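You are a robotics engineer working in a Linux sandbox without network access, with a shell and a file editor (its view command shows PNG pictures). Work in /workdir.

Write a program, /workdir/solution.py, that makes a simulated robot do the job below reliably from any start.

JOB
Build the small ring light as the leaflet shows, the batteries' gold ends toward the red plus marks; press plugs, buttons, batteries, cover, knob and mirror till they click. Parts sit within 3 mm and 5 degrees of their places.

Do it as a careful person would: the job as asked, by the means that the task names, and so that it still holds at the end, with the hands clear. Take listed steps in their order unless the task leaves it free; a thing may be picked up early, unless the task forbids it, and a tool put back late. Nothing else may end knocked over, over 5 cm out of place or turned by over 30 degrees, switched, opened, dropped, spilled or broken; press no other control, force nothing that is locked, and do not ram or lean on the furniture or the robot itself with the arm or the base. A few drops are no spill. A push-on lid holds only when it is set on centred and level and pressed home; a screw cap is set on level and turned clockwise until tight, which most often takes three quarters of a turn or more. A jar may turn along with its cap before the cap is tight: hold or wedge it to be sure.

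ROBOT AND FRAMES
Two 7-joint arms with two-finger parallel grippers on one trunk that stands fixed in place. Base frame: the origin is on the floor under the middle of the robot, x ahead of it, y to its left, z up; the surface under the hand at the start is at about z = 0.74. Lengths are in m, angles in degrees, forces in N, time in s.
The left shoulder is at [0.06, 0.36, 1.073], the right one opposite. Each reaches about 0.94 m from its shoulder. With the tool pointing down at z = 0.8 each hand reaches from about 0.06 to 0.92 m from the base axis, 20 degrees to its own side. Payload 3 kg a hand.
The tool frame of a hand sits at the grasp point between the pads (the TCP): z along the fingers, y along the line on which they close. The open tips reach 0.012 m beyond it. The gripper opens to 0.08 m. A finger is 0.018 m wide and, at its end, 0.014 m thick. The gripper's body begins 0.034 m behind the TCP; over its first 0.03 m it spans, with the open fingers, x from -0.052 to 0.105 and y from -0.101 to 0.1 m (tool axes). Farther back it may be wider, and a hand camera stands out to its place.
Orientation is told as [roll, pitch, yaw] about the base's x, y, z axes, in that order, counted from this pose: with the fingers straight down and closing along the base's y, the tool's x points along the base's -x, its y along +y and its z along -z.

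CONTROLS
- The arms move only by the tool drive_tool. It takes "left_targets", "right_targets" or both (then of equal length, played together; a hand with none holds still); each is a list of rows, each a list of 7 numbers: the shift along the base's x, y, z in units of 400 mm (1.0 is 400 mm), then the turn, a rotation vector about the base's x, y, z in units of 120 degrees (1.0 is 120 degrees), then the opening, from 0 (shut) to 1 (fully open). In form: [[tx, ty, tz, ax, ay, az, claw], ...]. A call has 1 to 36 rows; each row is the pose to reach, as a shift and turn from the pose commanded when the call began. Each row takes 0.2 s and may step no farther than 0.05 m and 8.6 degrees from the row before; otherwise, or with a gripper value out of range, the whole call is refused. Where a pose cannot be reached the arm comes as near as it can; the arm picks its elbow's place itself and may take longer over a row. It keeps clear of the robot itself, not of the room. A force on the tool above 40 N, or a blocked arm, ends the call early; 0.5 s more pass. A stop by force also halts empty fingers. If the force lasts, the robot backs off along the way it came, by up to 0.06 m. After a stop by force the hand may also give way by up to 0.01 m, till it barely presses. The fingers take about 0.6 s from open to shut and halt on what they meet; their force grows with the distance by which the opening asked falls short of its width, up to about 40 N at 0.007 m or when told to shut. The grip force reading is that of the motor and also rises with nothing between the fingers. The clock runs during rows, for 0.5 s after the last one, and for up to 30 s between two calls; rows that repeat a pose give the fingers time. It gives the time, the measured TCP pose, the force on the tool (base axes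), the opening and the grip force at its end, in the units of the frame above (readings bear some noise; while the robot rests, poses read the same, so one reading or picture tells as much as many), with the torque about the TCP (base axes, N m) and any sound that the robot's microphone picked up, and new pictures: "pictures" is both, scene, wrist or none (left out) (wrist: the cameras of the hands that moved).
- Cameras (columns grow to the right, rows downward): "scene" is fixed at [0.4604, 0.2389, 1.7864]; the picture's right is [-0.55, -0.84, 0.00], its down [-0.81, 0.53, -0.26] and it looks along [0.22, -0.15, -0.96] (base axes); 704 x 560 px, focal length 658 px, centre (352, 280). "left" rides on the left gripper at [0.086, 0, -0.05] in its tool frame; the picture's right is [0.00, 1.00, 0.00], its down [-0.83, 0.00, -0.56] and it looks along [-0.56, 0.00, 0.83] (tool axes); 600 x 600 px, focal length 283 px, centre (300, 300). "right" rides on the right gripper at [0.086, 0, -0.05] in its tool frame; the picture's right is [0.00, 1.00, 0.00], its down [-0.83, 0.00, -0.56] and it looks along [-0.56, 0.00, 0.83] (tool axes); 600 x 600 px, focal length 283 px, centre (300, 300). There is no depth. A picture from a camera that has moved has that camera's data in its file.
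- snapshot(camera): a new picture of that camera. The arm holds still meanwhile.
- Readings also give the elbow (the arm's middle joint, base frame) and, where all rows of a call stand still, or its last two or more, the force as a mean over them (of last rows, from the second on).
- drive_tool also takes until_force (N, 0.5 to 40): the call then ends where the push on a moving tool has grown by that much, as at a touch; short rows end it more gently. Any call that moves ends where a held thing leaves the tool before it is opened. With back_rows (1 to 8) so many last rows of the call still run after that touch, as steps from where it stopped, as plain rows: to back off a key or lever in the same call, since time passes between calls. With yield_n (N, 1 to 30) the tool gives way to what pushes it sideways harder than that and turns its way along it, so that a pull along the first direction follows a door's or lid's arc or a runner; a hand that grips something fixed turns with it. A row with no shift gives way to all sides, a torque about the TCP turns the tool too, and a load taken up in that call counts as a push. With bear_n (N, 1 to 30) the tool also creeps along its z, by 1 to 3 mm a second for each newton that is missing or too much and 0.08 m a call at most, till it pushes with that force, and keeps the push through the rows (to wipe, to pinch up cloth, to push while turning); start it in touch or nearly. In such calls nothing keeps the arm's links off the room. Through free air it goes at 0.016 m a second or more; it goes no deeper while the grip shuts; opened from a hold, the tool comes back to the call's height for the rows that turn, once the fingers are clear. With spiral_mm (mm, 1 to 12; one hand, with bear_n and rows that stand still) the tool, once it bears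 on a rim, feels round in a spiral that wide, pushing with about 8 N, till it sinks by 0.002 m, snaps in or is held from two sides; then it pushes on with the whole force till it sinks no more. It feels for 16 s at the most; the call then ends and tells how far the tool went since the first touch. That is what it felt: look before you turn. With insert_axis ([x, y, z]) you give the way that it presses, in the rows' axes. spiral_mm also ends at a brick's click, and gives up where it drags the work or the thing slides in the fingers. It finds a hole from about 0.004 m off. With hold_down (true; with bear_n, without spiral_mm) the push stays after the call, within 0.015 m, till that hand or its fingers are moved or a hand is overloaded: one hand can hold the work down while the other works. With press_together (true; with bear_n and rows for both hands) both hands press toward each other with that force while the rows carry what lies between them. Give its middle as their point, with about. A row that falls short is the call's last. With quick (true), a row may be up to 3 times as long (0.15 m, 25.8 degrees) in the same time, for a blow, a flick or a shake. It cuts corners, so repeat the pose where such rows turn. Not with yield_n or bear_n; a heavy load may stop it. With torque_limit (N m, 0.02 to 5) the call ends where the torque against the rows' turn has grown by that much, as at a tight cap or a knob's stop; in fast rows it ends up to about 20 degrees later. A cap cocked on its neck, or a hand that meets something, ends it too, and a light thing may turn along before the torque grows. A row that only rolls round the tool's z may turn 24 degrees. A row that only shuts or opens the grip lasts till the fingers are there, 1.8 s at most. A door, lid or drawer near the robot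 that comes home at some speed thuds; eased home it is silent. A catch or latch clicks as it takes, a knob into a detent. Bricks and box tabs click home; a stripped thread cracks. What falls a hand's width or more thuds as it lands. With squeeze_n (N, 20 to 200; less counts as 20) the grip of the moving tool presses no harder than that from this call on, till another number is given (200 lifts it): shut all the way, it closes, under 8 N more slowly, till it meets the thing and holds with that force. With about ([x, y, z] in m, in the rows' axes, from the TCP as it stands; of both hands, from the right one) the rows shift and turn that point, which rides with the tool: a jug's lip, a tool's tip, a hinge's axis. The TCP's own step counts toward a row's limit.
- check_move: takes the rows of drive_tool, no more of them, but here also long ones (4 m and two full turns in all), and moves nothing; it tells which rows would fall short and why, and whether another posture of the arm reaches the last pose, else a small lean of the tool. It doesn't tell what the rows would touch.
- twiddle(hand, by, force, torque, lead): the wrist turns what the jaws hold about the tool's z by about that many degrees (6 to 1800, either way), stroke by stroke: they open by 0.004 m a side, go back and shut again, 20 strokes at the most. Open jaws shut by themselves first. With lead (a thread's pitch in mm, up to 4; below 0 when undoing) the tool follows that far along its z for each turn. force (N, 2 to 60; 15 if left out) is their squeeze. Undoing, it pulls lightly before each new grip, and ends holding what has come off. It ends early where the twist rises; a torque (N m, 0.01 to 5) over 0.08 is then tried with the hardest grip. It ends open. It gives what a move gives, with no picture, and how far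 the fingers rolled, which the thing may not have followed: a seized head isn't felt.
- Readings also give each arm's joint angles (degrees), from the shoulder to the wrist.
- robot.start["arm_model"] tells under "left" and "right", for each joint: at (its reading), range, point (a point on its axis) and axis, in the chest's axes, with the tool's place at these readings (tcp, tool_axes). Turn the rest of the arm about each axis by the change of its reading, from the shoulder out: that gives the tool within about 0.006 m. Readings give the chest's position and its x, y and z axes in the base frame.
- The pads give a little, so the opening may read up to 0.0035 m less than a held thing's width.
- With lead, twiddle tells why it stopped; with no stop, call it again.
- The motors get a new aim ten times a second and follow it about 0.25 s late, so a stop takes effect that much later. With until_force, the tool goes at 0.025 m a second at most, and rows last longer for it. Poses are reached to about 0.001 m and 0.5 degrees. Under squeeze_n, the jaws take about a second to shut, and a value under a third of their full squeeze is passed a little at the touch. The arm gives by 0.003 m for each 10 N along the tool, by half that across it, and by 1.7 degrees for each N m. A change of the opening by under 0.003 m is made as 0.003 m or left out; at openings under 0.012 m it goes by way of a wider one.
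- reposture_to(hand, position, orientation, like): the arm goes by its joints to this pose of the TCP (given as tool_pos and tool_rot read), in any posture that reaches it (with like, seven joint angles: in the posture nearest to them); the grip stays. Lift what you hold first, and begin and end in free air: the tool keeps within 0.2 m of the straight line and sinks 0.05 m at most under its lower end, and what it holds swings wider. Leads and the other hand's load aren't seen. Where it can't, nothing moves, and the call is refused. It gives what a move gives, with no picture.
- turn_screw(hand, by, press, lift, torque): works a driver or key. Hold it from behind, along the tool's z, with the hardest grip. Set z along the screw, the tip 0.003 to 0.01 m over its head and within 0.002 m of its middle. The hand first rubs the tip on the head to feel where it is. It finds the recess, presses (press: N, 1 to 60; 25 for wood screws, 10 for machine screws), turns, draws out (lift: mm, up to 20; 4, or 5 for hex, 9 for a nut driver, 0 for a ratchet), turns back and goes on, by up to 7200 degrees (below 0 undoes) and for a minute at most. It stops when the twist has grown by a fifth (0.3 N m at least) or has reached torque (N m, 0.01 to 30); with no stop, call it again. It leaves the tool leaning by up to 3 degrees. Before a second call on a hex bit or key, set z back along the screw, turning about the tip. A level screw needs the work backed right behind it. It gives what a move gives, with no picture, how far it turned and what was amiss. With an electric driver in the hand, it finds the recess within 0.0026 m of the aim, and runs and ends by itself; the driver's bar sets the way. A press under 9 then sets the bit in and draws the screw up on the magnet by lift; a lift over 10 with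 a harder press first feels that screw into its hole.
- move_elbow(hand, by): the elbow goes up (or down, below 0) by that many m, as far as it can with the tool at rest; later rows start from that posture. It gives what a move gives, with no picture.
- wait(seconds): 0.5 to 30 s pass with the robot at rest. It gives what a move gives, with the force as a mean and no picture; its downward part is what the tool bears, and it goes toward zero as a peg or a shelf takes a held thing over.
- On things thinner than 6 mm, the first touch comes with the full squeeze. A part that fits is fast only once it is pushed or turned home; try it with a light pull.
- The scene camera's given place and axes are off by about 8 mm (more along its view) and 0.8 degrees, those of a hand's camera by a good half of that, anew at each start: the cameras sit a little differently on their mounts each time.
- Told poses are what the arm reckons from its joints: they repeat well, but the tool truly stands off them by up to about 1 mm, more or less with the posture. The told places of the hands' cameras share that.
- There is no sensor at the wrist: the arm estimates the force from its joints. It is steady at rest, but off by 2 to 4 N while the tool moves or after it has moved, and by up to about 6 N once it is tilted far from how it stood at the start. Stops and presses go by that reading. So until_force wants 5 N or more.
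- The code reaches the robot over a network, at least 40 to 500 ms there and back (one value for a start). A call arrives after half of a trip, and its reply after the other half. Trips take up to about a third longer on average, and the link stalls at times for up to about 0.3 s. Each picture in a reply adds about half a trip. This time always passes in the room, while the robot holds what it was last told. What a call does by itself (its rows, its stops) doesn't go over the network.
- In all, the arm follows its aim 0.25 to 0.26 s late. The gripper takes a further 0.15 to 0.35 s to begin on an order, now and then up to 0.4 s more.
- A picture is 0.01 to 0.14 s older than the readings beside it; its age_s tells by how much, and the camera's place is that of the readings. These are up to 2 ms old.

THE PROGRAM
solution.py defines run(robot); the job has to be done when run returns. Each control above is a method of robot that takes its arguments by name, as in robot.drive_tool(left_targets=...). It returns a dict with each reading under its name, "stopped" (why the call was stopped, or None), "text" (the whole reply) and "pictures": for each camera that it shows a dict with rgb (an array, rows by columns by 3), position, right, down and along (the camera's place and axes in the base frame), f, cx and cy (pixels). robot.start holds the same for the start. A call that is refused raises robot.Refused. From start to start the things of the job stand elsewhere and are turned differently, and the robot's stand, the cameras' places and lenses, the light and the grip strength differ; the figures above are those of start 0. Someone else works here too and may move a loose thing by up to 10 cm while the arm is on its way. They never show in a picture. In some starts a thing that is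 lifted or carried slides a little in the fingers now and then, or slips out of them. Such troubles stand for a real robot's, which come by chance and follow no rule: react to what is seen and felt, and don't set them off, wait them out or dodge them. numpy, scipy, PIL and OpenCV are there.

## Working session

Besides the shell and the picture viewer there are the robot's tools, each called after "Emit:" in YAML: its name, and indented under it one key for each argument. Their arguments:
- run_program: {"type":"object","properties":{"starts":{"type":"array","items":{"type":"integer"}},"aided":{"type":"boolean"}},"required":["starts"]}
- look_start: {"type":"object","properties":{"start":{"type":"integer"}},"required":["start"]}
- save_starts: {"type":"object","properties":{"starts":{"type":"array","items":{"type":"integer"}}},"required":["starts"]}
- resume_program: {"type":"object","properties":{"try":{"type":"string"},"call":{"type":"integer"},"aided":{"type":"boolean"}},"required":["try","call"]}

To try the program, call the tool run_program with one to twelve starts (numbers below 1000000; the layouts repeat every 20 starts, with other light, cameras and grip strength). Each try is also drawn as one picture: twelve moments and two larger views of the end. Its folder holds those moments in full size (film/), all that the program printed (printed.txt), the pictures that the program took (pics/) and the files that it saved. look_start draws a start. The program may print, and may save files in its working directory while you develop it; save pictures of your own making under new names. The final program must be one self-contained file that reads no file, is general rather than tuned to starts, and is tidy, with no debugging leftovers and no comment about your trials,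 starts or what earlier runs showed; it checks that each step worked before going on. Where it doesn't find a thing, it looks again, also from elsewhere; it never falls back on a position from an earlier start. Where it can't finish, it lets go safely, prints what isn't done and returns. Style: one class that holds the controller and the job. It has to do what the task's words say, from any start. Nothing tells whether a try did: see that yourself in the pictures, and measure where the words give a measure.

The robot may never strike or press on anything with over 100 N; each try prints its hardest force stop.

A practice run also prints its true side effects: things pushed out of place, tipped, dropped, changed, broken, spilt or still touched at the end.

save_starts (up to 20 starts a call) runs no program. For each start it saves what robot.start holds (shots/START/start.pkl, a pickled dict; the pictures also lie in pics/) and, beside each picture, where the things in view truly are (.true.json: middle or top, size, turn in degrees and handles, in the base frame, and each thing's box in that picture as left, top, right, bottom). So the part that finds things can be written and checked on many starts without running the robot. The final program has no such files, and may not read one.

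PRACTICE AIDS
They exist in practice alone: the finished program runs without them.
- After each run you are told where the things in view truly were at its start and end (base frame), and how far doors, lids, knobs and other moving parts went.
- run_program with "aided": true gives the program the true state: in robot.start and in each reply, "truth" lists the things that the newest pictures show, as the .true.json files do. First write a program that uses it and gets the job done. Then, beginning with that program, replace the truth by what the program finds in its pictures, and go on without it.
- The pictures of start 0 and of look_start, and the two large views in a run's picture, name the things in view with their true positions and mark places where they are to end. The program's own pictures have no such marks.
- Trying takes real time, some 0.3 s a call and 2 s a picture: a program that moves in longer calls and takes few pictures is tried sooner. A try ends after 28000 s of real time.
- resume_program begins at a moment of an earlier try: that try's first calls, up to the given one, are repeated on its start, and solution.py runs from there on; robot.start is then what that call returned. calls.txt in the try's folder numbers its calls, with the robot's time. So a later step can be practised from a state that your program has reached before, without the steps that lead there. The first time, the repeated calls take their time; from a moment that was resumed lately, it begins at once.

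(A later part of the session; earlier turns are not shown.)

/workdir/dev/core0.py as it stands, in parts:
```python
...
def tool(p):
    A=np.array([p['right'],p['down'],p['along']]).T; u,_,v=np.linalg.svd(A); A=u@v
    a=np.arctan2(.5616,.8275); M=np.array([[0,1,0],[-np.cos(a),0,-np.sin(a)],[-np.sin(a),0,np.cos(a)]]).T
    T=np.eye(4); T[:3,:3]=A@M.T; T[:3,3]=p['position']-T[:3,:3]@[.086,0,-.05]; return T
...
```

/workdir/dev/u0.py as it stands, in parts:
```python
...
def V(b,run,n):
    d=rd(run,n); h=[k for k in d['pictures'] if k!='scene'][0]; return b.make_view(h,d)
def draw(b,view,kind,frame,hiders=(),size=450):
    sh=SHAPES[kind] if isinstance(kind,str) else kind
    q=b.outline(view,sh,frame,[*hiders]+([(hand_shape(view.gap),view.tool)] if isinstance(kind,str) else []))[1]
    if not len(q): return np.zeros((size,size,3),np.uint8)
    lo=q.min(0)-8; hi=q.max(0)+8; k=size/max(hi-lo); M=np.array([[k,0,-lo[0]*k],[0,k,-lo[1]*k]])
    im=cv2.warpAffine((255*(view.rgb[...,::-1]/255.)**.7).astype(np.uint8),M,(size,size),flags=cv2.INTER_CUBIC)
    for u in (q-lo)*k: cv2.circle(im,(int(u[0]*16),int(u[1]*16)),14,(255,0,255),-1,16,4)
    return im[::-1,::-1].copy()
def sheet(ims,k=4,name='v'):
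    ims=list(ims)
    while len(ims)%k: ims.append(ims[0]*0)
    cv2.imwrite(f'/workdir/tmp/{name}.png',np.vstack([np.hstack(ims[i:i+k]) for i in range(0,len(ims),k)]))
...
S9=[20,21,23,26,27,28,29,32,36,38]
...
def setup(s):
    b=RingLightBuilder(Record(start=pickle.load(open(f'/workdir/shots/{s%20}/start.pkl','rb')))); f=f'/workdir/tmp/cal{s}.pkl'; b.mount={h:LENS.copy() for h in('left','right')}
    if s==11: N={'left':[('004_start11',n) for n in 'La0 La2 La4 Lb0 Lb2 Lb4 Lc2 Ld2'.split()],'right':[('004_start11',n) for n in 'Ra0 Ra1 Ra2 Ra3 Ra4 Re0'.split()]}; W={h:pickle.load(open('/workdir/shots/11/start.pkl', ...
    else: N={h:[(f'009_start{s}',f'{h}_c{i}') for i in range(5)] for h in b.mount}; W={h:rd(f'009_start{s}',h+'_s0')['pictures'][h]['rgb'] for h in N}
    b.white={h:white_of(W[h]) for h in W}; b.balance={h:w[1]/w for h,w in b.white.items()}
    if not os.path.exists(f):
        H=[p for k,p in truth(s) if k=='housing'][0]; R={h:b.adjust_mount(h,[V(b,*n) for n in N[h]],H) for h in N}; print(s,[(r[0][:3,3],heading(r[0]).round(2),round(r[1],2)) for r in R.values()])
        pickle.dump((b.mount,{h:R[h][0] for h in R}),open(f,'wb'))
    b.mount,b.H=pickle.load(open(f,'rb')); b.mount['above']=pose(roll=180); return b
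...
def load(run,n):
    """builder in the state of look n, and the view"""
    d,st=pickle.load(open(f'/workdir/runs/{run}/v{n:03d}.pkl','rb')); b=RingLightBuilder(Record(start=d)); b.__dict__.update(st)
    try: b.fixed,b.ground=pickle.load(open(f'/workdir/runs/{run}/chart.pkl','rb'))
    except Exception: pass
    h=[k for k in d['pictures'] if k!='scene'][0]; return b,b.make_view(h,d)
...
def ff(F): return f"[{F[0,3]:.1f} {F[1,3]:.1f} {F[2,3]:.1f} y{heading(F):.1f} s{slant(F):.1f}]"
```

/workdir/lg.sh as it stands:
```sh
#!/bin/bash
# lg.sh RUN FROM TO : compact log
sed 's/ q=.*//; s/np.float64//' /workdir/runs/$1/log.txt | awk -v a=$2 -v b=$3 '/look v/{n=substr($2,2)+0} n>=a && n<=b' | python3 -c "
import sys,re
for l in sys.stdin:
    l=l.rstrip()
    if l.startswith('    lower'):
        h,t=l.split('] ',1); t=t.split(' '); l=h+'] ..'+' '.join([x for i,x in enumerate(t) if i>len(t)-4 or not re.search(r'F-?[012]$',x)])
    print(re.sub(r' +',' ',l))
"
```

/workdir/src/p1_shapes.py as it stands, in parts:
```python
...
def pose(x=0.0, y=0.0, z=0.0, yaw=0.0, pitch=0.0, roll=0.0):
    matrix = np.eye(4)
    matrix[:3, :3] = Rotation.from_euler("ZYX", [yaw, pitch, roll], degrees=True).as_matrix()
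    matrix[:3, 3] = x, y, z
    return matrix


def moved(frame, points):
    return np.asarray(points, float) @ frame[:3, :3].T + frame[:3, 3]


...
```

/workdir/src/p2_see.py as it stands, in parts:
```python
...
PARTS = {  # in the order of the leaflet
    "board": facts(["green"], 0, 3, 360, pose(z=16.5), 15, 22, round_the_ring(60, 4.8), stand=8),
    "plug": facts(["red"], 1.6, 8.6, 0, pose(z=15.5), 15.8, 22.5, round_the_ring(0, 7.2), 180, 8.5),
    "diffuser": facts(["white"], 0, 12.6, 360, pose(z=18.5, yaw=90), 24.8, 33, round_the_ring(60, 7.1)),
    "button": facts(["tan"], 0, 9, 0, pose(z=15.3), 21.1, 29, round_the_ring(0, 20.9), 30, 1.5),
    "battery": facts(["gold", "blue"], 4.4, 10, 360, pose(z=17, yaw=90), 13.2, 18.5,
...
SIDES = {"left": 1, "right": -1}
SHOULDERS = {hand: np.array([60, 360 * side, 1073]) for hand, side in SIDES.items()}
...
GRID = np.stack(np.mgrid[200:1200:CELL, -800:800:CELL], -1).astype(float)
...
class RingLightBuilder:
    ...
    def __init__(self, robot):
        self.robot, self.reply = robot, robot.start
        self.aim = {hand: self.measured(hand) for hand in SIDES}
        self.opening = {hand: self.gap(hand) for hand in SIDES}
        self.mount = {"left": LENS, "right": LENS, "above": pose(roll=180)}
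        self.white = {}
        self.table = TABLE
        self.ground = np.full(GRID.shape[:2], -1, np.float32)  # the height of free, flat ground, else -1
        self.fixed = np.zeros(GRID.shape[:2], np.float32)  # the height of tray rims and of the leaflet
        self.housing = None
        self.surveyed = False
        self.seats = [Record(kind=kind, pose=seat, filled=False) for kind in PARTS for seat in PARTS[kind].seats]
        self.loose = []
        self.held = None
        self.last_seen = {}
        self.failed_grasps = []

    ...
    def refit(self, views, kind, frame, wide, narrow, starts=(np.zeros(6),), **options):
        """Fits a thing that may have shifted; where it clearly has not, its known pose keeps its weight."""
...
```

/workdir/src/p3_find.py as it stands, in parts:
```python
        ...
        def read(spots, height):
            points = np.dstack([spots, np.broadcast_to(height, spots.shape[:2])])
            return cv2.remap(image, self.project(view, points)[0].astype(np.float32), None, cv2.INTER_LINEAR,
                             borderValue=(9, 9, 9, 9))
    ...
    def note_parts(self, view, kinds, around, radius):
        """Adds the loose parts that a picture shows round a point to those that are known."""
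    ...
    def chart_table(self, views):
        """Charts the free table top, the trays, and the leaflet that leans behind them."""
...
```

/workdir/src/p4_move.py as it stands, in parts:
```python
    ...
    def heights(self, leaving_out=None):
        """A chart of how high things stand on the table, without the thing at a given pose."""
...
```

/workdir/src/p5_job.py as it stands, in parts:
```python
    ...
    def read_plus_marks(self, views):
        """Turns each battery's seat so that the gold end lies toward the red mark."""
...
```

```bash
cd /workdir; grep -vE "^(left_|time_s)" runs/013_start11/printed.txt | head -20 | cut -c1-200
```

```text
a 2.0 [ 649.8 -300.5  899.7] [0.  0.1 0.1] elb [0.2479, -0.345, 1.3389] [  3  21   2 118  -1  42   7] None
roll85 5.3 [ 650.2 -300.   900.3] [ 0.2  0.1 85. ] elb [0.2512, -0.3691, 1.3382] [ -9  22  16 118  -8  42 -74] None
elbow 6.2 [ 650.2 -299.9  900.4] [ 0.2  0.1 85. ] elb [0.2512, -0.3691, 1.3382] [ -9  22  16 118  -8  42 -73] None
rig
elbow 7.2 [ 650.2 -299.9  900.4] [ 0.2  0.1 85. ] elb [0.2512, -0.3691, 1.3382] [ -9  22  16 118  -8  42 -73] None
roll-60 12.0 [ 649.9 -299.5  899.3] [ -0.2   0.  -59.8] elb [0.2471, -0.3291, 1.339] [ 12  21  -7 118   4  42  63] None
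elbow 12.9 [ 649.9 -299.5  899.5] [ -0.2   0.  -59.8] elb [0.2471, -0.3291, 1.339] [ 12  21  -7 118   4  42  63] None
far100 19.4 [ 6.998e+02 -3.000e-01  8.997e+02] [-0.3 -0.1 99.9] elb [0.3449, -0.2991, 1.2208] [  2  51  39  78 -34  62 -54] None
elbow 20.4 [ 6.998e+02 -3.000e-01  8.997e+02] [-0.3 -0.1 99.9] elb [0.3449, -0.2991, 1.2208] [  2  51  39  78 -34  62 -54] None
repost 23.2 [ 479.6 -330.4 1020.3] [ 0.1 -0.4 30. ] elb [0.0381, -0.3591, 1.3992] [  2 -18   2 146   1  52 -27] None
ri
repost 25.9 [ 700.3 -299.9  849.5] [  0.2   0.  120. ] elb [0.304, -0.3751, 1.29] [  -8   34   15  106  -12   42 -107] None
Traceback (most recent call last):
  File "solution.py", line 1113, in run
    b.reply=robot.reposture_to(hand=h,position=[0.7,0.0,0.85],orientation=[0,0,-60],like=[30,55,0,70,0,55,90]); b.aim[h]=b.measured(h); rep('repost')
            ~~~~~~~~~~~~~~~~~~^^^^^^^^^^^^^^^^^^^^^^^^^^^^^^^^^^^^^^^^^^^^^^^^^^^^^^^^^^^^^^^^^^^^^^^^^^^^^^^^
```

```bash
cd /workdir/dev; cat > w2.py <<'E'
exec(open('u0.py').read())
import pickle
ims=[]
for s in S9:
    b=setup(s); b.housing=b.H['left']; t=time.time()
    vs=[V(b,f'009_start{s}',f'{h}_{n}') for n in('s1','s0','c0','c2','c4') for h in SIDES]
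    b.chart_table(vs)
    for v in vs[:2]: b.note_parts(v,PARTS,moved(v.tool,(100,40*SIDES[v.hand],0)),190)
    b.read_plus_marks(vs[4:]); b.surveyed=True
    pickle.dump({k:getattr(b,k) for k in ('mount','white','table','housing','seats','loose','fixed','ground','surveyed')},open(f'../tmp/state{s}.pkl','wb'))
    im=np.zeros((*GRID.shape[:2],3),np.uint8); im[b.ground==0]=(200,200,200); im[b.ground>0]=(100,200,100); im[b.fixed>4]=(0,0,120); im[b.fixed>50]=(0,0,250); im[b.heights()>b.fixed]=(255,0,0)
    for h in SIDES: im[abs(np.linalg.norm(GRID-SHOULDERS[h][:2],axis=2)-786)<2]=(0,255,255)
    im=cv2.resize(im[::-1,::-1][100:400,50:750],None,fx=.75,fy=.75,interpolation=3).copy(); cv2.putText(im,str(s),(5,20),0,.7,(255,255,255),2); ims.append(im)
    print(s,ff(b.housing),len(b.loose))
sheet(ims,3)
E
python3 w2.py
```

```text
20 [784.8 162.1 740.4 y-5.6 s0.0] 17
21 [562.0 58.8 740.3 y-168.4 s0.0] 17
23 [754.9 17.3 740.1 y17.3 s0.0] 17
26 [777.9 189.7 740.2 y-8.4 s0.0] 17
27 [711.8 -44.8 740.2 y-172.5 s0.0] 17
28 [595.2 40.0 740.4 y-4.0 s0.0] 17
29 [743.4 166.1 739.5 y-0.7 s0.0] 17
32 [568.8 59.1 740.4 y-0.2 s0.0] 17
36 [686.8 21.8 740.0 y-175.1 s0.0] 17
38 [636.7 182.6 740.1 y6.1 s0.0] 17
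```

View /workdir/tmp/v.png

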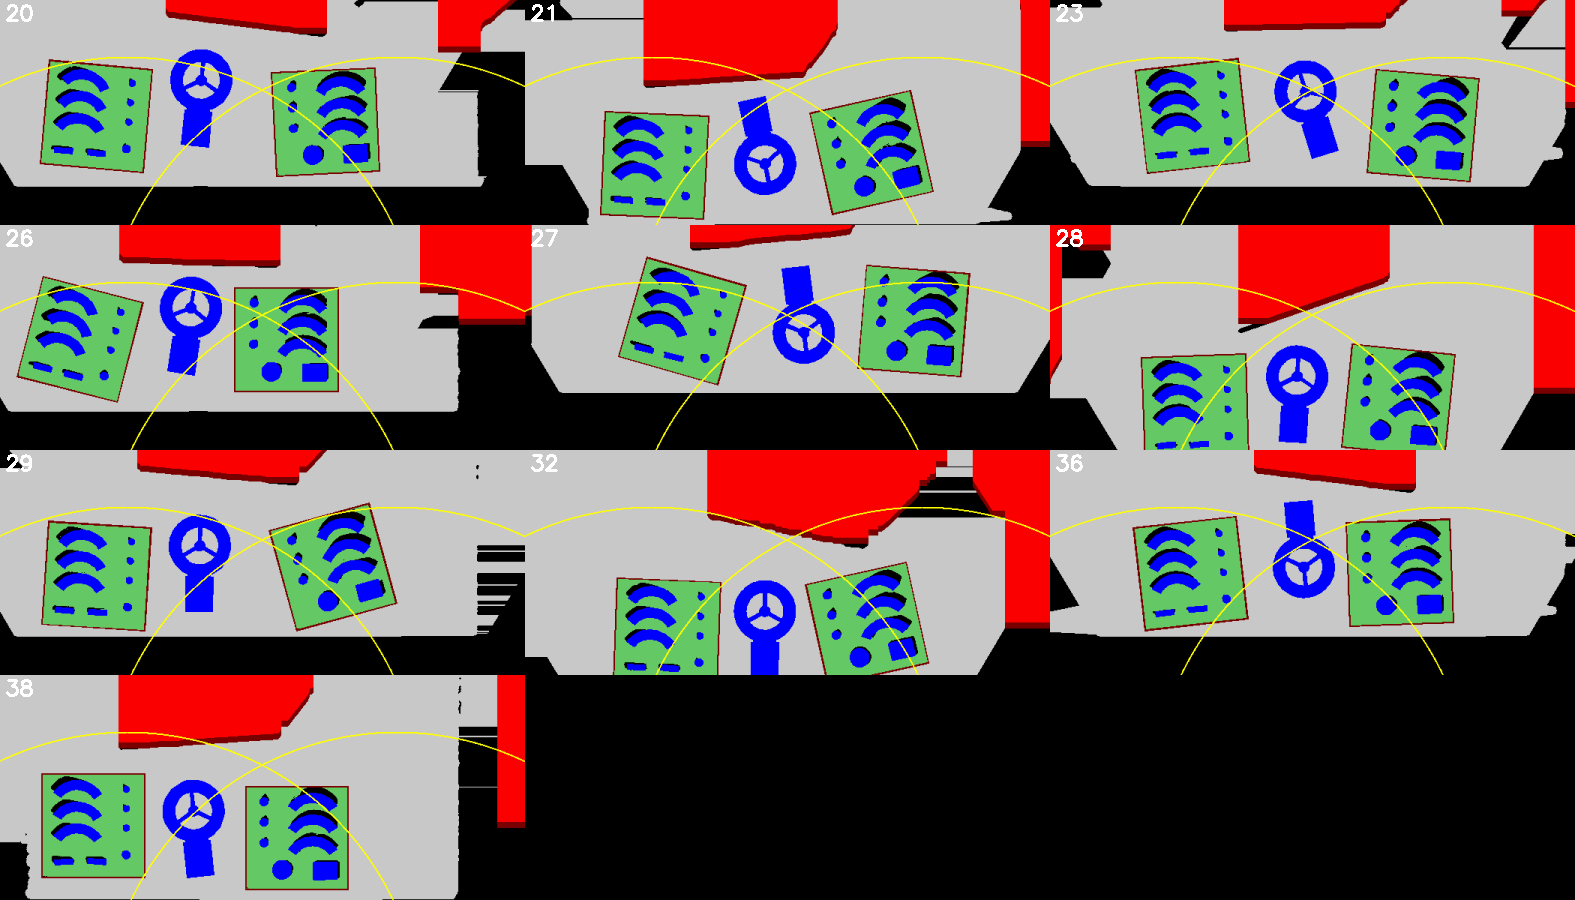

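```bash
cd /workdir; grep -n "PLAN battery" runs/012_start0/log.txt; ./lg.sh 012_start0 52 60 | cut -c1-260
```

```text
187:PLAN battery left cost 2.0 at [598.3 530.7 764.4 y84.8 s0.0] makeshift False cpu 0.1
233:PLAN battery left cost 1.3 at [560.0 30.0 757.1 y-30.0 s0.0] makeshift False cpu 0.1
243:PLAN battery left cost 1.9 at [590.4 443.0 764.4 y-95.4 s0.0] makeshift False cpu 0.0
 look v052 left [597.4 530.6 802.2 y84.7 s0.4] t=675.2 from pick
 refit battery in track_part [598.4 529.7 743.8 y-6.5 s0.0] step [ 0.15 -0.98 0.11 0. 0. -1.35] sup 0.58
 refit battery in track_part [598.5 531.9 747.3 y-6.2 s0.0] step [ 0.01 1.23 -0.08 0. 0. -1.03] sup 0.38
 grasp off [-0.39 -0.57 0.07] gap 13.4 F [-1. 0.6 0.5] grip 40.0
 look v053 left [580.6 112.6 801.9 y84.3 s0.3] t=686.3 from place
 refit battery in track_held [580.8 113.0 786.5 y-5.4 s0.4] step [ 0.47 -0.1 1.6 0.01 0.19 0.3 ] sup 0.60
 refit housing in track_housing [683.5 103.6 740.1 y-5.5 s0.0] step [-0.18 0.42 0.01 0. -0. 0. ] sup 0.87
 lower [580.8 113.0 765.1 y84.2 s0.2] ..13.8(-0.0,0.2)F1 13.6(0.1,0.2)F7/-1,1 13.8(0.1,0.1)F1
 -> (False, (13.566368132759067)) gap 13.4
 lower [582.0 113.0 765.1 y84.2 s0.2] ..13.1(0.7,0.0)F5 13.0(0.6,0.0)F6/0,-0 13.1(-0.2,0.2)F-1
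 -> (False, (12.966368132759158)) gap 13.4
 lower [581.4 114.0 765.1 y84.2 s0.2] ..13.1(0.4,0.2)F-1 12.8(-0.0,-0.0)F5 12.9(-0.1,-0.1)F0
 -> (False, (12.766368132759226)) gap 13.4
 lower [580.2 114.0 765.1 y84.2 s0.2] ..12.9(-0.5,-0.2)F-1 12.9(-0.1,-0.1)F6/-2,1 13.1(-0.1,-0.2)F1
 -> (False, (12.866368132759135)) gap 13.4
 lower [579.6 113.0 765.1 y84.2 s0.2] ..13.1(-0.4,-0.2)F0 12.9(-0.0,-0.1)F6/-3,-1 13.0(-0.0,-0.2)F-1
 -> (False, (12.866368132759135)) gap 13.1
 lower [580.2 111.9 765.1 y84.2 s0.2] ..13.4(0.3,0.8)F-2 12.7(0.2,-0.1)F6 12.9(-0.6,0.2)F-2
 -> (False, (12.666368132759203)) gap 13.1
 lower [581.4 111.9 765.1 y84.2 s0.2] ..18.3(-0.3,0.6)F-3 12.9(0.3,-0.0)F2 12.8(0.4,-0.0)F6 12.9(0.4,-0.0)F2
 -> (False, (12.766368132759226)) gap 13.1
TROUBLE the battery does not go into its seat advance>place
 look v054 left [581.1 113.5 801.5 y84.2 s0.3] t=735.4 from place
 refit battery in track_held [581.2 114.1 786.2 y-5.8 s1.9] step [ 0.12 0.02 0.07 -0. 1.89 -0.25] sup 0.61
 refit housing in track_housing [683.6 103.6 740.2 y-5.5 s0.0] step [ 0.1 -0.05 0.04 0. 0. -0.06] sup 0.90
 lower [580.9 112.4 765.1 y84.4 s2.1] ..13.3(-0.2,-0.2)F5 13.0(-0.1,-0.2)F7/-0,2 13.1(-0.2,-0.3)F1
 -> (False, (13.038363207075577)) gap 13.1
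 lower [582.1 112.4 765.1 y84.4 s2.1] ..12.6(0.4,0.2)F4 12.5(0.5,0.1)F6 12.8(-0.5,0.8)F0
 -> (False, (12.538363207075463)) gap 13.1
 lower [581.5 113.4 765.1 y84.4 s2.1] ..12.1(0.2,-0.2)F6 11.0(0.4,-0.0)F6 9.7(0.5,0.3)F6 8.4(0.6,0.1)F7/1,1 8.6(0.6,0.1)F2
 -> (False, (8.438363207075554)) gap 13.1
 lower [580.3 113.4 765.1 y84.4 s2.1] ..13.4(-0.3,0.4)F-3 8.4(0.0,0.1)F2 8.1(0.1,0.2)F6/-2,3 8.2(0.0,0.1)F-0
 -> (False, (8.1383632070756)) gap 13.1
 lower [579.7 112.4 765.1 y84.4 s2.1] ..8.2(0.2,0.4)F2 8.1(0.2,0.4)F7/0,3 8.4(-0.5,-0.6)F1
 -> (False, (8.1383632070756)) gap 13.1
 lower [580.3 111.3 765.1 y84.4 s2.1] ..8.3(0.3,-0.2)F4 8.2(0.3,-0.2)F6/1,0 8.4(-0.8,0.6)F0
 -> (False, (8.238363207075508)) gap 13.1
 lower [581.5 111.3 765.1 y84.4 s2.1] ..8.2(0.3,0.2)F1 8.1(0.3,0.2)F6 8.2(0.1,0.2)F0
 -> (False, (8.1383632070756)) gap 13.1
TROUBLE the battery does not go into its seat advance>place
SPOT [560.0 30.0 740.1 y-120.0 s0.0] cpu 2.3
 look v055 left [559.6 30.5 802.4 y-30.2 s2.1] t=801.0 from set_down
 refit battery in track_held [560.4 29.8 787.1 y-120.0 s3.4] step [-0.1 -0.02 0.01 0. 3.38 0.18] sup 0.39
 lower [558.4 31.1 755.3 y-30.2 s5.5] ..-1.3(0.3,-0.2)F3 -1.4(0.6,-0.4)F5 -1.2(-0.2,0.0)F-1
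 -> (False, (-1.422409151294687)) gap 13.1
PLAN battery left cost 1.3 at [560.0 30.0 757.1 y-30.0 s0.0] makeshift False cpu 0.1
 look v056 left [559.8 29.8 802.2 y-30.2 s0.6] t=817.7 from pick
 refit battery in track_part [556.9 32.0 739.9 y-120.2 s0.0] step [-0.18 -3.72 -0.18 -0. -0. -0.2 ] sup 0.79
 refit battery in track_part [562.1 29.1 743.7 y-120.5 s0.0] step [-0.29 2.29 -0.15 0. -0. -0.48] sup 0.36
 grasp off [ 0.43 -0.12 -0.34] gap 13.1 F [ 0.2 -0.9 -0.7] grip 39.5
 look v057 left [581.4 113.3 802.0 y84.2 s0.5] t=830.3 from place
 refit battery in track_held [581.4 113.8 785.0 y-5.8 s0.4] step [ 0.47 -0.03 0.05 0. 0.02 0.05] sup 0.51
 refit housing in track_housing [683.7 103.5 739.8 y-5.5 s0.0] step [ 0.08 -0.02 -0.35 0. -0. 0.08] sup 0.89
 lower [581.1 112.9 766.3 y84.5 s0.0] ..2.8(0.1,0.0)F4 1.1(0.0,-0.3)F4*snap 0.1(-0.1,-0.3)F4 0.1(-0.1,-0.3)F0
 -> (True, (0.0761286059808981)) gap 13.1
PLAN battery left cost 1.9 at [590.4 443.0 764.4 y-95.4 s0.0] makeshift False cpu 0.0
 look v058 left [589.6 443.2 802.2 y-95.4 s0.2] t=858.7 from pick
 refit battery in track_part [589.8 439.2 744.0 y-4.8 s0.0] step [-0.32 -3.87 0.25 -0. -0. 0.57] sup 0.69
 refit battery in track_part [589.9 441.6 747.1 y-5.1 s0.0] step [-0.38 -1.45 -0.33 0. -0. 0.3 ] sup 0.85
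 grasp off [-0.23 0.27 0.41] gap 13.1 F [-0.8 0.2 -0.8] grip 40.0
 look v059 left [563.0 115.0 802.4 y-95.8 s0.6] t=869.2 from place
 refit battery in track_held [563.0 114.9 785.4 y-6.0 s0.6] step [-0.01 0.06 -0.01 -0.01 0.02 -0.26] sup 1.00
 refit housing in track_housing [683.8 102.8 740.3 y-4.9 s0.0] step [ 0.14 -0.69 0.2 -0. -0. 0.61] sup 0.93
 lower [563.2 113.1 766.9 y-94.6 s0.0] ..9.7(0.4,0.1)F4 9.6(0.3,0.1)F6 9.8(-0.6,0.5)F1
 -> (False, (9.56688833904468)) gap 13.1
 lower [563.2 113.1 776.3 y-94.6 s0.0] ..6.2(-0.2,0.2)F3 5.1(-0.0,-0.1)F3 3.6(0.2,0.1)F3 1.9(0.2,0.1)F4 0.9(0.1,0.2)F3*snap 0.1(0.2,0.2)F4 0.3(0.1,0.2)F1
 -> (True, (0.0729797751858996)) gap 0.0
PLAN mirror left cost 1.5 at [586.2 -133.8 758.9 y-45.0 s0.0] makeshift False cpu 0.1
 look v060 left [586.3 -133.3 802.5 y-45.3 s0.3] t=908.9 from pick
 refit mirror in track_part [586.5 -134.1 743.7 y0.0 s0.0] step [ 0.22 -0.25 -0.04 -0. -0. 0. ] sup 0.92
 grasp off [-0.07 0.17 1.21] gap 48.3 F [-0.2 -0.9 0. ] grip 40.0
```

```bash
cd /workdir/dev; cat > w3.py <<'E'
exec(open('u0.py').read())
ims=[]
b,v=load('012_start0',52); p=[q for q in b.loose if q.kind=='battery']; p=min(p,key=lambda q:np.linalg.norm((q.pose-v.tool)[:2,3])); print(ff(p.pose))
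ims+=[draw(b,v,'battery',p.pose),draw(b,v,'battery',pose(598.4,529.7,743.8,-6.5))]
b,v=load('012_start0',53); ims+=[draw(b,v,'battery',pose(580.8,113.0,786.5,-5.4))]
b,v=load('012_start0',57); ims+=[draw(b,v,'battery',pose(581.4,113.8,785.0,-5.8))]
b,v=load('012_start0',58); ims+=[draw(b,v,'battery',pose(589.9,441.6,747.1,-5.1))]
b,v=load('012_start0',59); ims+=[draw(b,v,'battery',pose(563.0,114.9,785.4,-6.0))]
sheet(ims,3)
E
python3 w3.py; grep -A8 "find battery" ../runs/012_start0/log.txt | head -3
```

```text
[598.3 530.7 747.4 y-5.2 s0.0]
    find battery [590.4 443.0 747.4 y-5.4 s0.0] 1.64 [598.3 530.7 747.4 y-5.2 s0.0] 1.42
    find knob [601.6 362.7 743.7 y-0.0 s0.0] 1.79
SLIDE [-90 -60]
```

View /workdir/tmp/v.png

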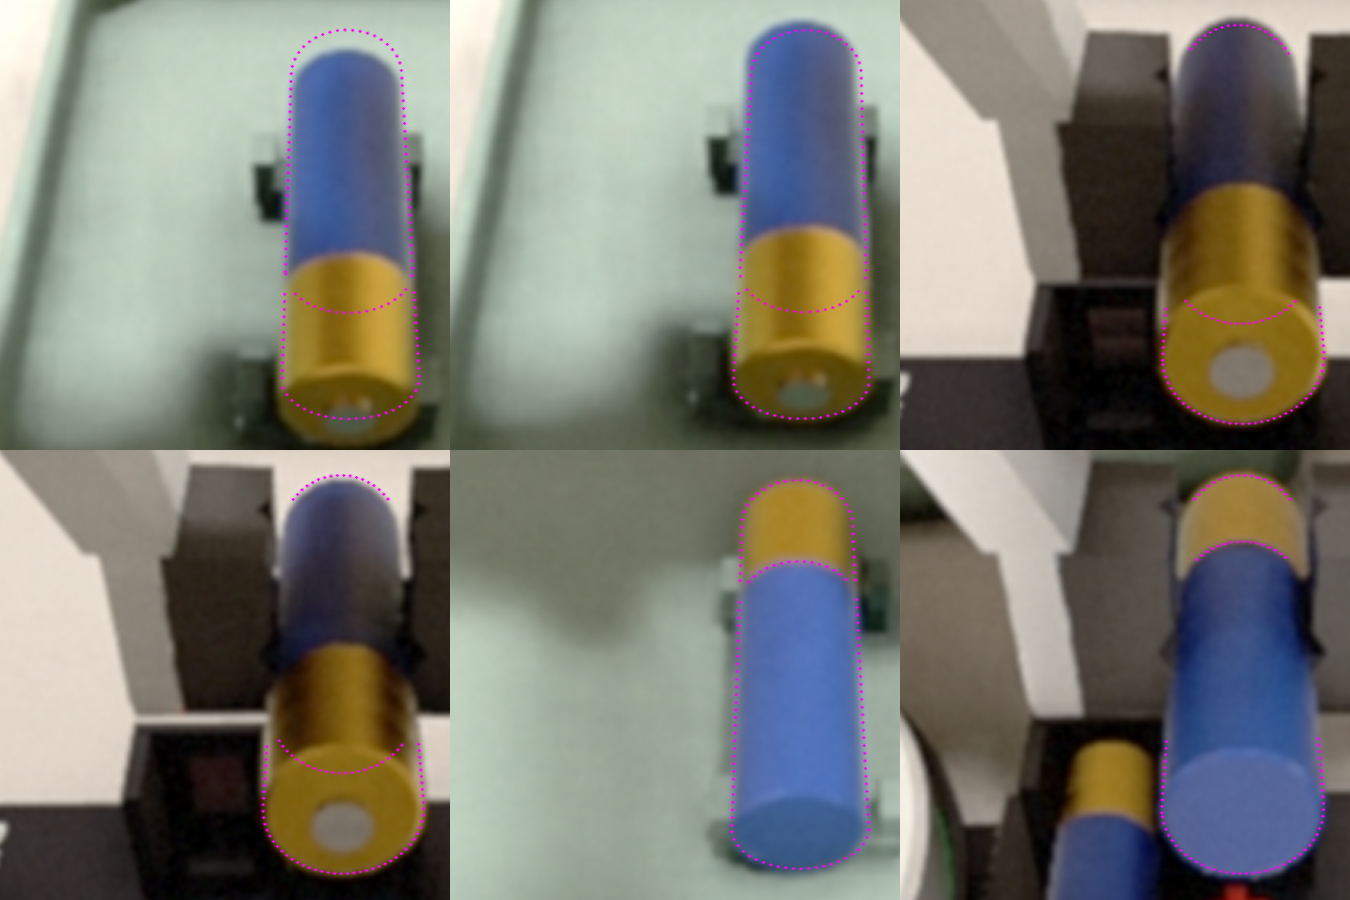

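```bash
cd /workdir; grep -n -B3 "TROUBLE the diffuser" runs/012_start3/log.txt | cut -c1-60 | head -3; grep -h -E "refit diffuser in track_held" runs/01[12]_*/log.txt | cut -c34-150; ./lg.sh 012_start3 39 41 | cut -c1-200
```

```text
139-    -> (False, np.float64(4.955391664153012)) gap 24.3
140-    lower [704.4 29.2 765.6 y-12.8 s0.6] 9.8(0.0,-0.1)F-
141-    -> (False, np.float64(4.955391664153012)) gap 24.3
[589.1 55.0 783.1 y71.7 s0.5] step [ 0.3   0.78 -0.17  0.49  0.25  0.34] sup 0.85
[610.9 -59.9 782.9 y-49.0 s0.6] step [-0.04 -0.75  0.01 -0.23  0.08 -0.41] sup 0.74
[502.6 -22.3 781.0 y-168.5 s0.4] step [-0.24  0.53 -2.95  0.03  0.4   0.03] sup 0.80
[579.7 20.3 783.7 y90.0 s0.5] step [ 0.18 -0.62 -0.07 -0.22  0.3   0.2 ] sup 0.76
[722.6 158.6 783.3 y56.2 s0.8] step [-0.63  0.82 -0.27  0.43 -0.28  0.76] sup 0.73
[616.6 107.9 783.1 y175.5 s0.5] step [ 0.13  0.71 -0.13  0.27 -0.06  0.36] sup 0.79
[711.7 41.2 783.3 y-65.3 s0.4] step [ 0.61 -0.77 -0.01 -0.4   0.11 -0.16] sup 0.75
[701.8 32.3 783.4 y74.7 s0.6] step [-0.93  0.96 -0.14 -0.2  -0.58 -1.38] sup 0.61
[704.3 31.0 781.7 y77.3 s4.4] step [ 1.18  0.01 -1.94  0.19 -4.18  1.33] sup 0.55
[579.9 70.3 777.4 y120.0 s0.6] step [ 0.6  -0.21 -4.5   0.17  0.23  0.25] sup 0.87
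[704.0 30.4 783.2 y76.0 s0.5] step [ 0.32  0.77 -0.31  0.32  0.05  0.12] sup 0.69
[624.5 -53.1 783.5 y-164.6 s0.8] step [-0.05  0.78 -0.24  0.28  0.62 -0.32] sup 0.74
[735.5 -82.6 782.8 y-44.2 s0.4] step [ 0.63 -0.54  0.18 -0.02  0.08 -0.02] sup 0.67
[755.9 246.0 782.7 y53.0 s0.5] step [ 0.48  0.68 -0.1   0.25 -0.04  0.32] sup 0.82
[559.3 108.9 783.0 y-120.3 s0.7] step [ 0.4  -0.78 -0.05 -0.31  0.34 -0.29] sup 0.84
[590.1 -270.2 782.7 y-89.5 s0.5] step [ 0.23 -0.71 -0.39 -0.23  0.25  0.06] sup 0.80
[590.6 -270.7 782.7 y-89.7 s0.4] step [ 0.39 -0.71  0.19 -0.22  0.14 -0.25] sup 0.86
[588.5 -270.0 782.8 y-90.9 s0.2] step [-1.48 -0.61 -0.29 -0.34  0.17 -0.97] sup 0.86
[589.9 -270.2 783.3 y-90.4 s0.5] step [-0.21 -0.7  -0.   -0.24 -0.02 -0.36] sup 0.87
[590.2 -270.0 782.9 y-89.9 s0.5] step [-0.31 -0.65 -0.26 -0.26  0.   -0.27] sup 0.85
[588.5 -270.1 782.5 y-91.2 s0.3] step [-1.49 -0.67 -0.22 -0.31 -0.04 -1.04] sup 0.88
[590.1 -270.7 782.6 y-89.4 s0.4] step [ 0.54 -0.72 -0.29 -0.27  0.03  0.16] sup 0.85
[634.8 -136.5 783.2 y-113.8 s0.4] step [-0.22 -0.92 -0.19 -0.42 -0.03 -0.24] sup 0.73
[725.4 -65.9 783.8 y7.3 s0.4] step [ 0.34 -0.49 -0.05  0.04 -0.32  0.12] sup 0.69
[619.0 -22.0 783.9 y127.9 s0.3] step [-0.24  0.68 -0.31  0.24 -0.02  0.87] sup 0.72
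 look v039 right [707.8 -342.6 801.7 y-95.0 s0.3] t=416.8 from pick
 refit diffuser in track_part [708.6 -341.7 742.9 y-5.1 s0.0] step [ 0.58 1.16 -0.75 0. 0. 0.09] sup 0.87
 grasp off [0.01 0.43 0.15] gap 24.8 F [ 0. -0.1 -0.6] grip 26.6
 look v040 right [702.5 31.1 802.0 y-14.0 s0.3] t=427.7 from place
 refit diffuser in track_held [701.8 32.3 783.4 y74.7 s0.6] step [-0.93 0.96 -0.14 -0.2 -0.58 -1.38] sup 0.61
 refit housing in track_housing [686.7 -32.5 739.9 y15.8 s0.0] step [-0.32 0.52 -0.18 -0. -0. -0.44] sup 0.95
 lower [703.8 30.2 765.6 y-12.8 s0.6] ..9.1(-0.2,-0.0)F4 9.0(-0.1,-0.0)F6/-4,-1 9.0(0.0,0.1)F8/-4,-2 9.1(-0.2,-0.0)F2
 -> (False, (8.955391664153012)) gap 24.3
 lower [705.0 30.2 765.6 y-12.8 s0.6] ..9.1(0.6,0.3)F4 9.1(0.8,0.5)F6/-3,-3 9.3(0.3,-0.2)F-1
 -> (False, (9.055391664153149)) gap 24.3
 lower [704.4 31.3 765.6 y-12.8 s0.6] ..9.1(0.0,0.5)F4 8.9(0.4,0.9)F6/-2,0 9.4(0.0,-0.1)F0
 -> (False, (8.855391664153103)) gap 24.3
 lower [703.2 31.3 765.6 y-12.8 s0.6] ..5.2(0.1,-0.3)F2 5.1(0.4,-0.1)F6 5.2(0.2,-0.2)F-1
 -> (False, (5.055391664153149)) gap 24.3
 lower [702.6 30.2 765.6 y-12.8 s0.6] ..5.0(-0.6,0.2)F6/-3,1 5.0(-0.6,0.2)F8/-4,0 5.1(-0.5,0.2)F2
 -> (False, (4.955391664153012)) gap 24.3
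 lower [703.2 29.2 765.6 y-12.8 s0.6] ..5.3(-0.3,-0.1)F1 5.0(-0.2,0.0)F6 5.1(-0.2,-0.1)F1
 -> (False, (4.955391664153012)) gap 24.3
 lower [704.4 29.2 765.6 y-12.8 s0.6] ..7.5(-0.3,0.1)F4 6.7(-0.4,0.1)F5 5.1(-0.4,0.1)F5 5.0(-0.3,0.2)F7/-3,-4 5.2(-0.4,0.1)F0
 -> (False, (4.955391664153012)) gap 24.3
TROUBLE the diffuser does not go into its seat advance>place
 look v041 right [704.0 30.0 802.3 y-12.6 s0.5] t=483.4 from place
 refit diffuser in track_held [704.3 31.0 781.7 y77.3 s4.4] step [ 1.18 0.01 -1.94 0.19 -4.18 1.33] sup 0.55
 refit housing in track_housing [687.7 -34.4 739.9 y15.9 s0.0] step [ 1.02 -1.86 -0.21 -0. -0. 0.08] sup 0.93
 lower [705.1 28.4 767.5 y-14.1 s4.8] ..6.8(0.0,0.0)F3 5.7(0.7,0.0)F3 4.4(0.3,-0.2)F3 3.2(0.4,-0.1)F4 3.2(0.4,-0.1)F6/-2,1 3.3(0.2,-0.4)F2
 -> (False, (3.177873595898177)) gap 24.3
 lower [706.3 28.4 767.5 y-14.1 s4.8] ..3.7(0.1,0.5)F4 3.4(0.1,0.5)F5 3.4(0.2,0.6)F8/-4,1 3.7(-0.3,0.1)F-0
 -> (False, (3.3778735958981088)) gap 24.3
 lower [705.7 29.4 767.5 y-14.1 s4.8] ..3.4(0.6,0.0)F5 3.5(0.7,0.0)F7/1,-2 3.6(-0.1,0.0)F1
 -> (False, (3.4778735958981315)) gap 24.3
 lower [704.5 29.4 767.5 y-14.1 s4.8] ..3.2(0.1,-0.1)F4 3.2(0.2,0.0)F6/-3,-2 3.1(0.3,0.1)F9/-5,-3 3.5(-0.4,-0.3)F-1
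 -> (False, (3.0778735958980405)) gap 24.3
 lower [703.9 28.4 767.5 y-14.1 s4.8] ..3.6(0.5,-0.5)F2 3.6(0.6,-0.3)F5 3.8(-0.4,-0.3)F-1
 -> (False, (3.5778735958981542)) gap 24.3
 lower [704.5 27.3 767.5 y-14.1 s4.8] ..3.6(0.3,-0.2)F3 3.6(0.6,-0.1)F4 3.6(0.6,-0.1)F6 3.8(-0.1,-0.4)F-0
 -> (False, (3.5778735958981542)) gap 24.3
 lower [705.7 27.3 767.5 y-14.1 s4.8] ..3.7(-0.1,-0.0)F3 3.7(0.1,0.2)F6/-3,-1 4.3(-0.8,-0.3)F-1
 -> (False, (3.677873595898177)) gap 24.3
TROUBLE the diffuser does not go into its seat advance>place
SPOT [580.0 70.0 740.1 y120.0 s0.0] cpu 11.4
```

```bash
cd /workdir/dev; cat > w4.py <<'E'
exec(open('u0.py').read())
ims=[]
for run,n in (('012_start3',40),('012_start3',47)):
    b,v=load(run,n); F=v.tool@np.linalg.inv(b.held.grip)
    r=b.refit([v],'diffuser',F,(4,.6,4,1,8,4),(1,.3,.3,.3,.5,1),axes=v.tool[:3,:3]); print(r.step,r.support)
    ims+=[draw(b,v,'diffuser',F,size=750),draw(b,v,'diffuser',r.pose,size=750)]
sheet(ims,2)
E
python3 w4.py
```

```text
[-0.93  0.96 -0.14 -0.2  -0.58 -1.38] 0.6137931034482759
[-0.05  0.78 -0.24  0.28  0.62 -0.32] 0.7412587412587412
```

View /workdir/tmp/v.png

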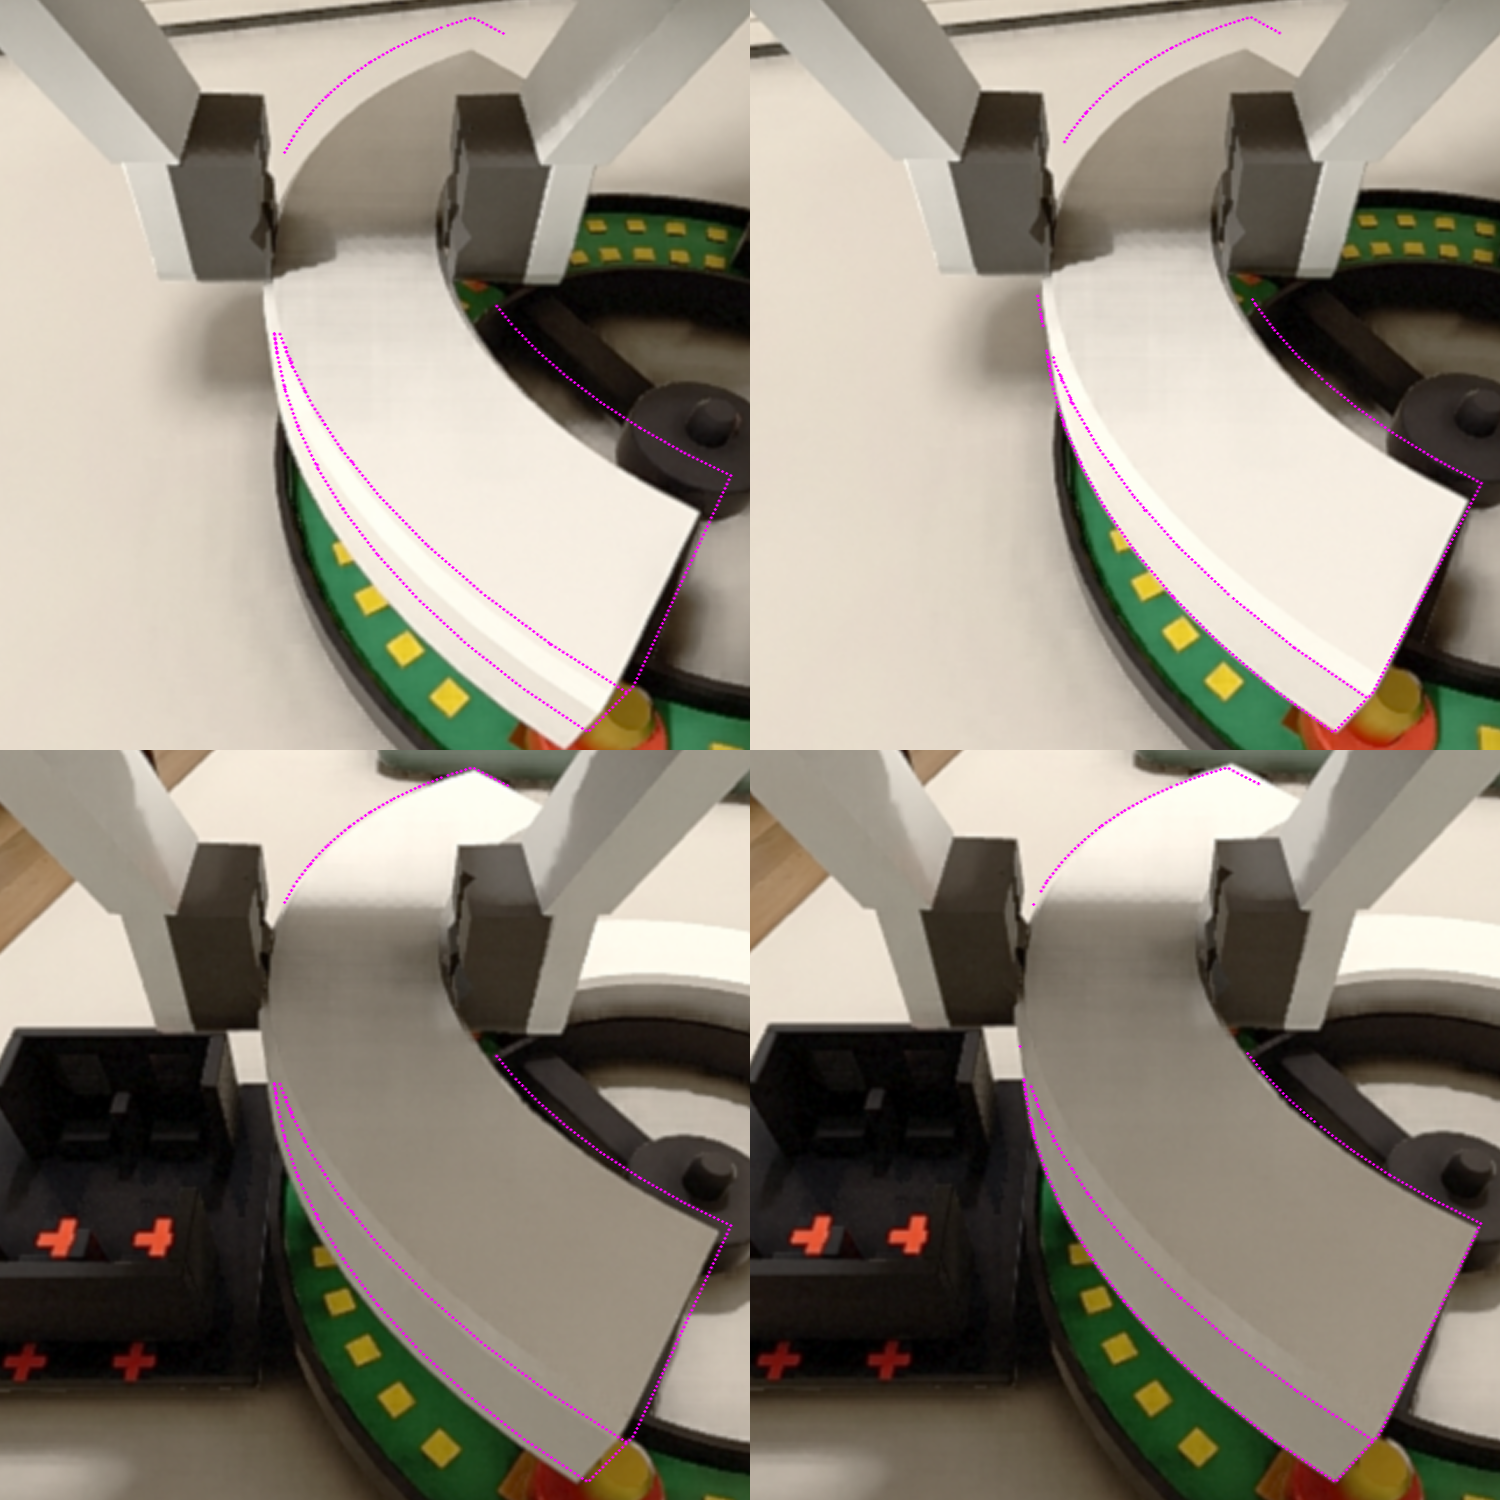

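```bash
cd /workdir; grep -h -E "in track_held" runs/01[12]_*/log.txt | python3 -c "
import sys,re,numpy as np,collections
D=collections.defaultdict(list)
for l in sys.stdin:
    k=l.split()[1]; s=[float(x) for x in re.search(r'step \[(.*?)\]',l).group(1).split()]; D[k].append(s+[float(l.split()[-1])])
np.set_printoptions(precision=2,suppress=True,linewidth=200)
for k,v in D.items():
    v=np.array(v); print(k,len(v),'med',np.median(v,0),'mad',np.median(abs(v-np.median(v,0)),0)*1.5)
    for r in v:
        if (abs(r[:6])>[1.5,1.2,1.2,1,1.5,1.5]).any() or r[6]<.55: print('     ',r)
"; grep -h -E "in track_part" runs/01[12]_*/log.txt | python3 -c "
import sys,re,numpy as np,collections
D=collections.defaultdict(list)
for l in sys.stdin:
    k=l.split()[1]; s=[float(x) for x in re.search(r'step \[(.*?)\]',l).group(1).split()]; D[k].append(s+[float(l.split()[-1])])
np.set_printoptions(precision=2,suppress=True,linewidth=200)
for k,v in D.items():
    v=np.array(v); v=v[v[:,6]>.6]; print(k,len(v),'med',np.median(v,0),'mad',np.median(abs(v-np.median(v,0)),0)*1.5)
"
```

```text
board 16 med [-0.17 -0.04 -0.15  0.13 -0.04  0.01  0.67] mad [0.39 0.06 0.32 0.13 0.3  0.31 0.17]
      [-0.1  -0.05  0.16  0.2   0.22  0.16  0.45]
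      [-0.32  0.11 -0.11  0.35 -0.03 -0.58  0.45]
      [-0.31 -0.07 -0.19  0.11  0.11 -0.1   0.52]
      [-0.66 -0.01 -0.5   0.09 -2.7   0.22  0.52]
      [ 0.4  -0.12 -0.87  0.03 -5.19  0.24  0.88]
      [-0.82 -0.04 -1.59 -0.01  0.26  0.02  0.73]
plug 16 med [-0.03 -0.04  0.01  0.01  0.03  0.    0.88] mad [0.35 0.04 0.06 0.   0.03 0.   0.13]
      [-0.02 -0.07  1.3   0.01  0.03  0.    0.79]
diffuser 25 med [ 0.18 -0.54 -0.19 -0.2   0.05  0.03  0.79] mad [0.58 0.36 0.18 0.3  0.17 0.45 0.09]
      [-0.24  0.53 -2.95  0.03  0.4   0.03  0.8 ]
      [ 1.18  0.01 -1.94  0.19 -4.18  1.33  0.55]
      [ 0.6  -0.21 -4.5   0.17  0.23  0.25  0.87]
button 13 med [-0.17 -0.01  0.11  0.   -0.16  0.    0.96] mad [0.66 0.03 0.1  0.   0.04 0.   0.06]
battery 13 med [-0.01 -0.03  0.05  0.    0.09  0.05  0.65] mad [0.72 0.03 0.17 0.   0.1  0.21 0.18]
      [ 0.47 -0.1   1.6   0.01  0.19  0.3   0.6 ]
      [ 0.12  0.02  0.07 -0.    1.89 -0.25  0.61]
      [-0.1  -0.02  0.01  0.    3.38  0.18  0.39]
      [ 0.47 -0.03  0.05  0.    0.02  0.05  0.51]
      [-3.12 -0.05  3.34  0.    0.   -0.25  0.93]
      [-0.16 -0.03  1.99  0.    0.07  0.19  0.64]
      [-1.17 -0.07  2.34  0.01  0.1   0.25  0.65]
mirror 4 med [ 0.02 -0.02  0.01 -0.03  0.11  0.    0.93] mad [0.66 0.08 0.32 0.07 0.3  0.   0.03]
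knob 11 med [ 0.13 -0.06  0.08  0.   -0.05  0.    0.98] mad [0.8  0.01 0.1  0.01 0.03 0.   0.03]
      [ 0.66 -0.08  0.11  0.01 -0.01 -0.    0.51]
cover 3 med [-0.09  0.07  0.17  0.07  0.32 -0.03  0.94] mad [0.04 0.   0.06 0.06 0.03 0.   0.03]
board 15 med [-0.47 -0.03  0.07  0.    0.    0.28  0.84] mad [0.51 0.36 0.18 0.   0.   0.41 0.03]
plug 16 med [-0.32 -0.01 -0.02  0.    0.    0.    0.89] mad [0.53 0.22 0.03 0.   0.   0.   0.02]
diffuser 34 med [-0.64 -0.03 -0.41  0.    0.    0.1   0.88] mad [1.09 0.37 0.13 0.   0.   0.23 0.02]
button 11 med [-0.01  0.11 -0.03  0.    0.    0.    0.75] mad [0.35 0.45 0.04 0.   0.   0.   0.13]
battery 11 med [ 0.08 -1.45  0.01  0.    0.    0.3   0.79] mad [0.54 3.19 0.29 0.   0.   0.87 0.09]
mirror 4 med [0.08 0.27 0.02 0.   0.   0.   0.89] mad [0.18 0.62 0.12 0.   0.   0.   0.04]
knob 11 med [ 0.11 -0.02  0.    0.    0.    0.    0.9 ] mad [0.38 0.42 0.08 0.   0.   0.   0.03]
cover 3 med [ 0.2  -0.44 -0.05  0.    0.    0.04  0.98] mad [1.09 0.18 0.08 0.   0.   0.75 0.02]
```

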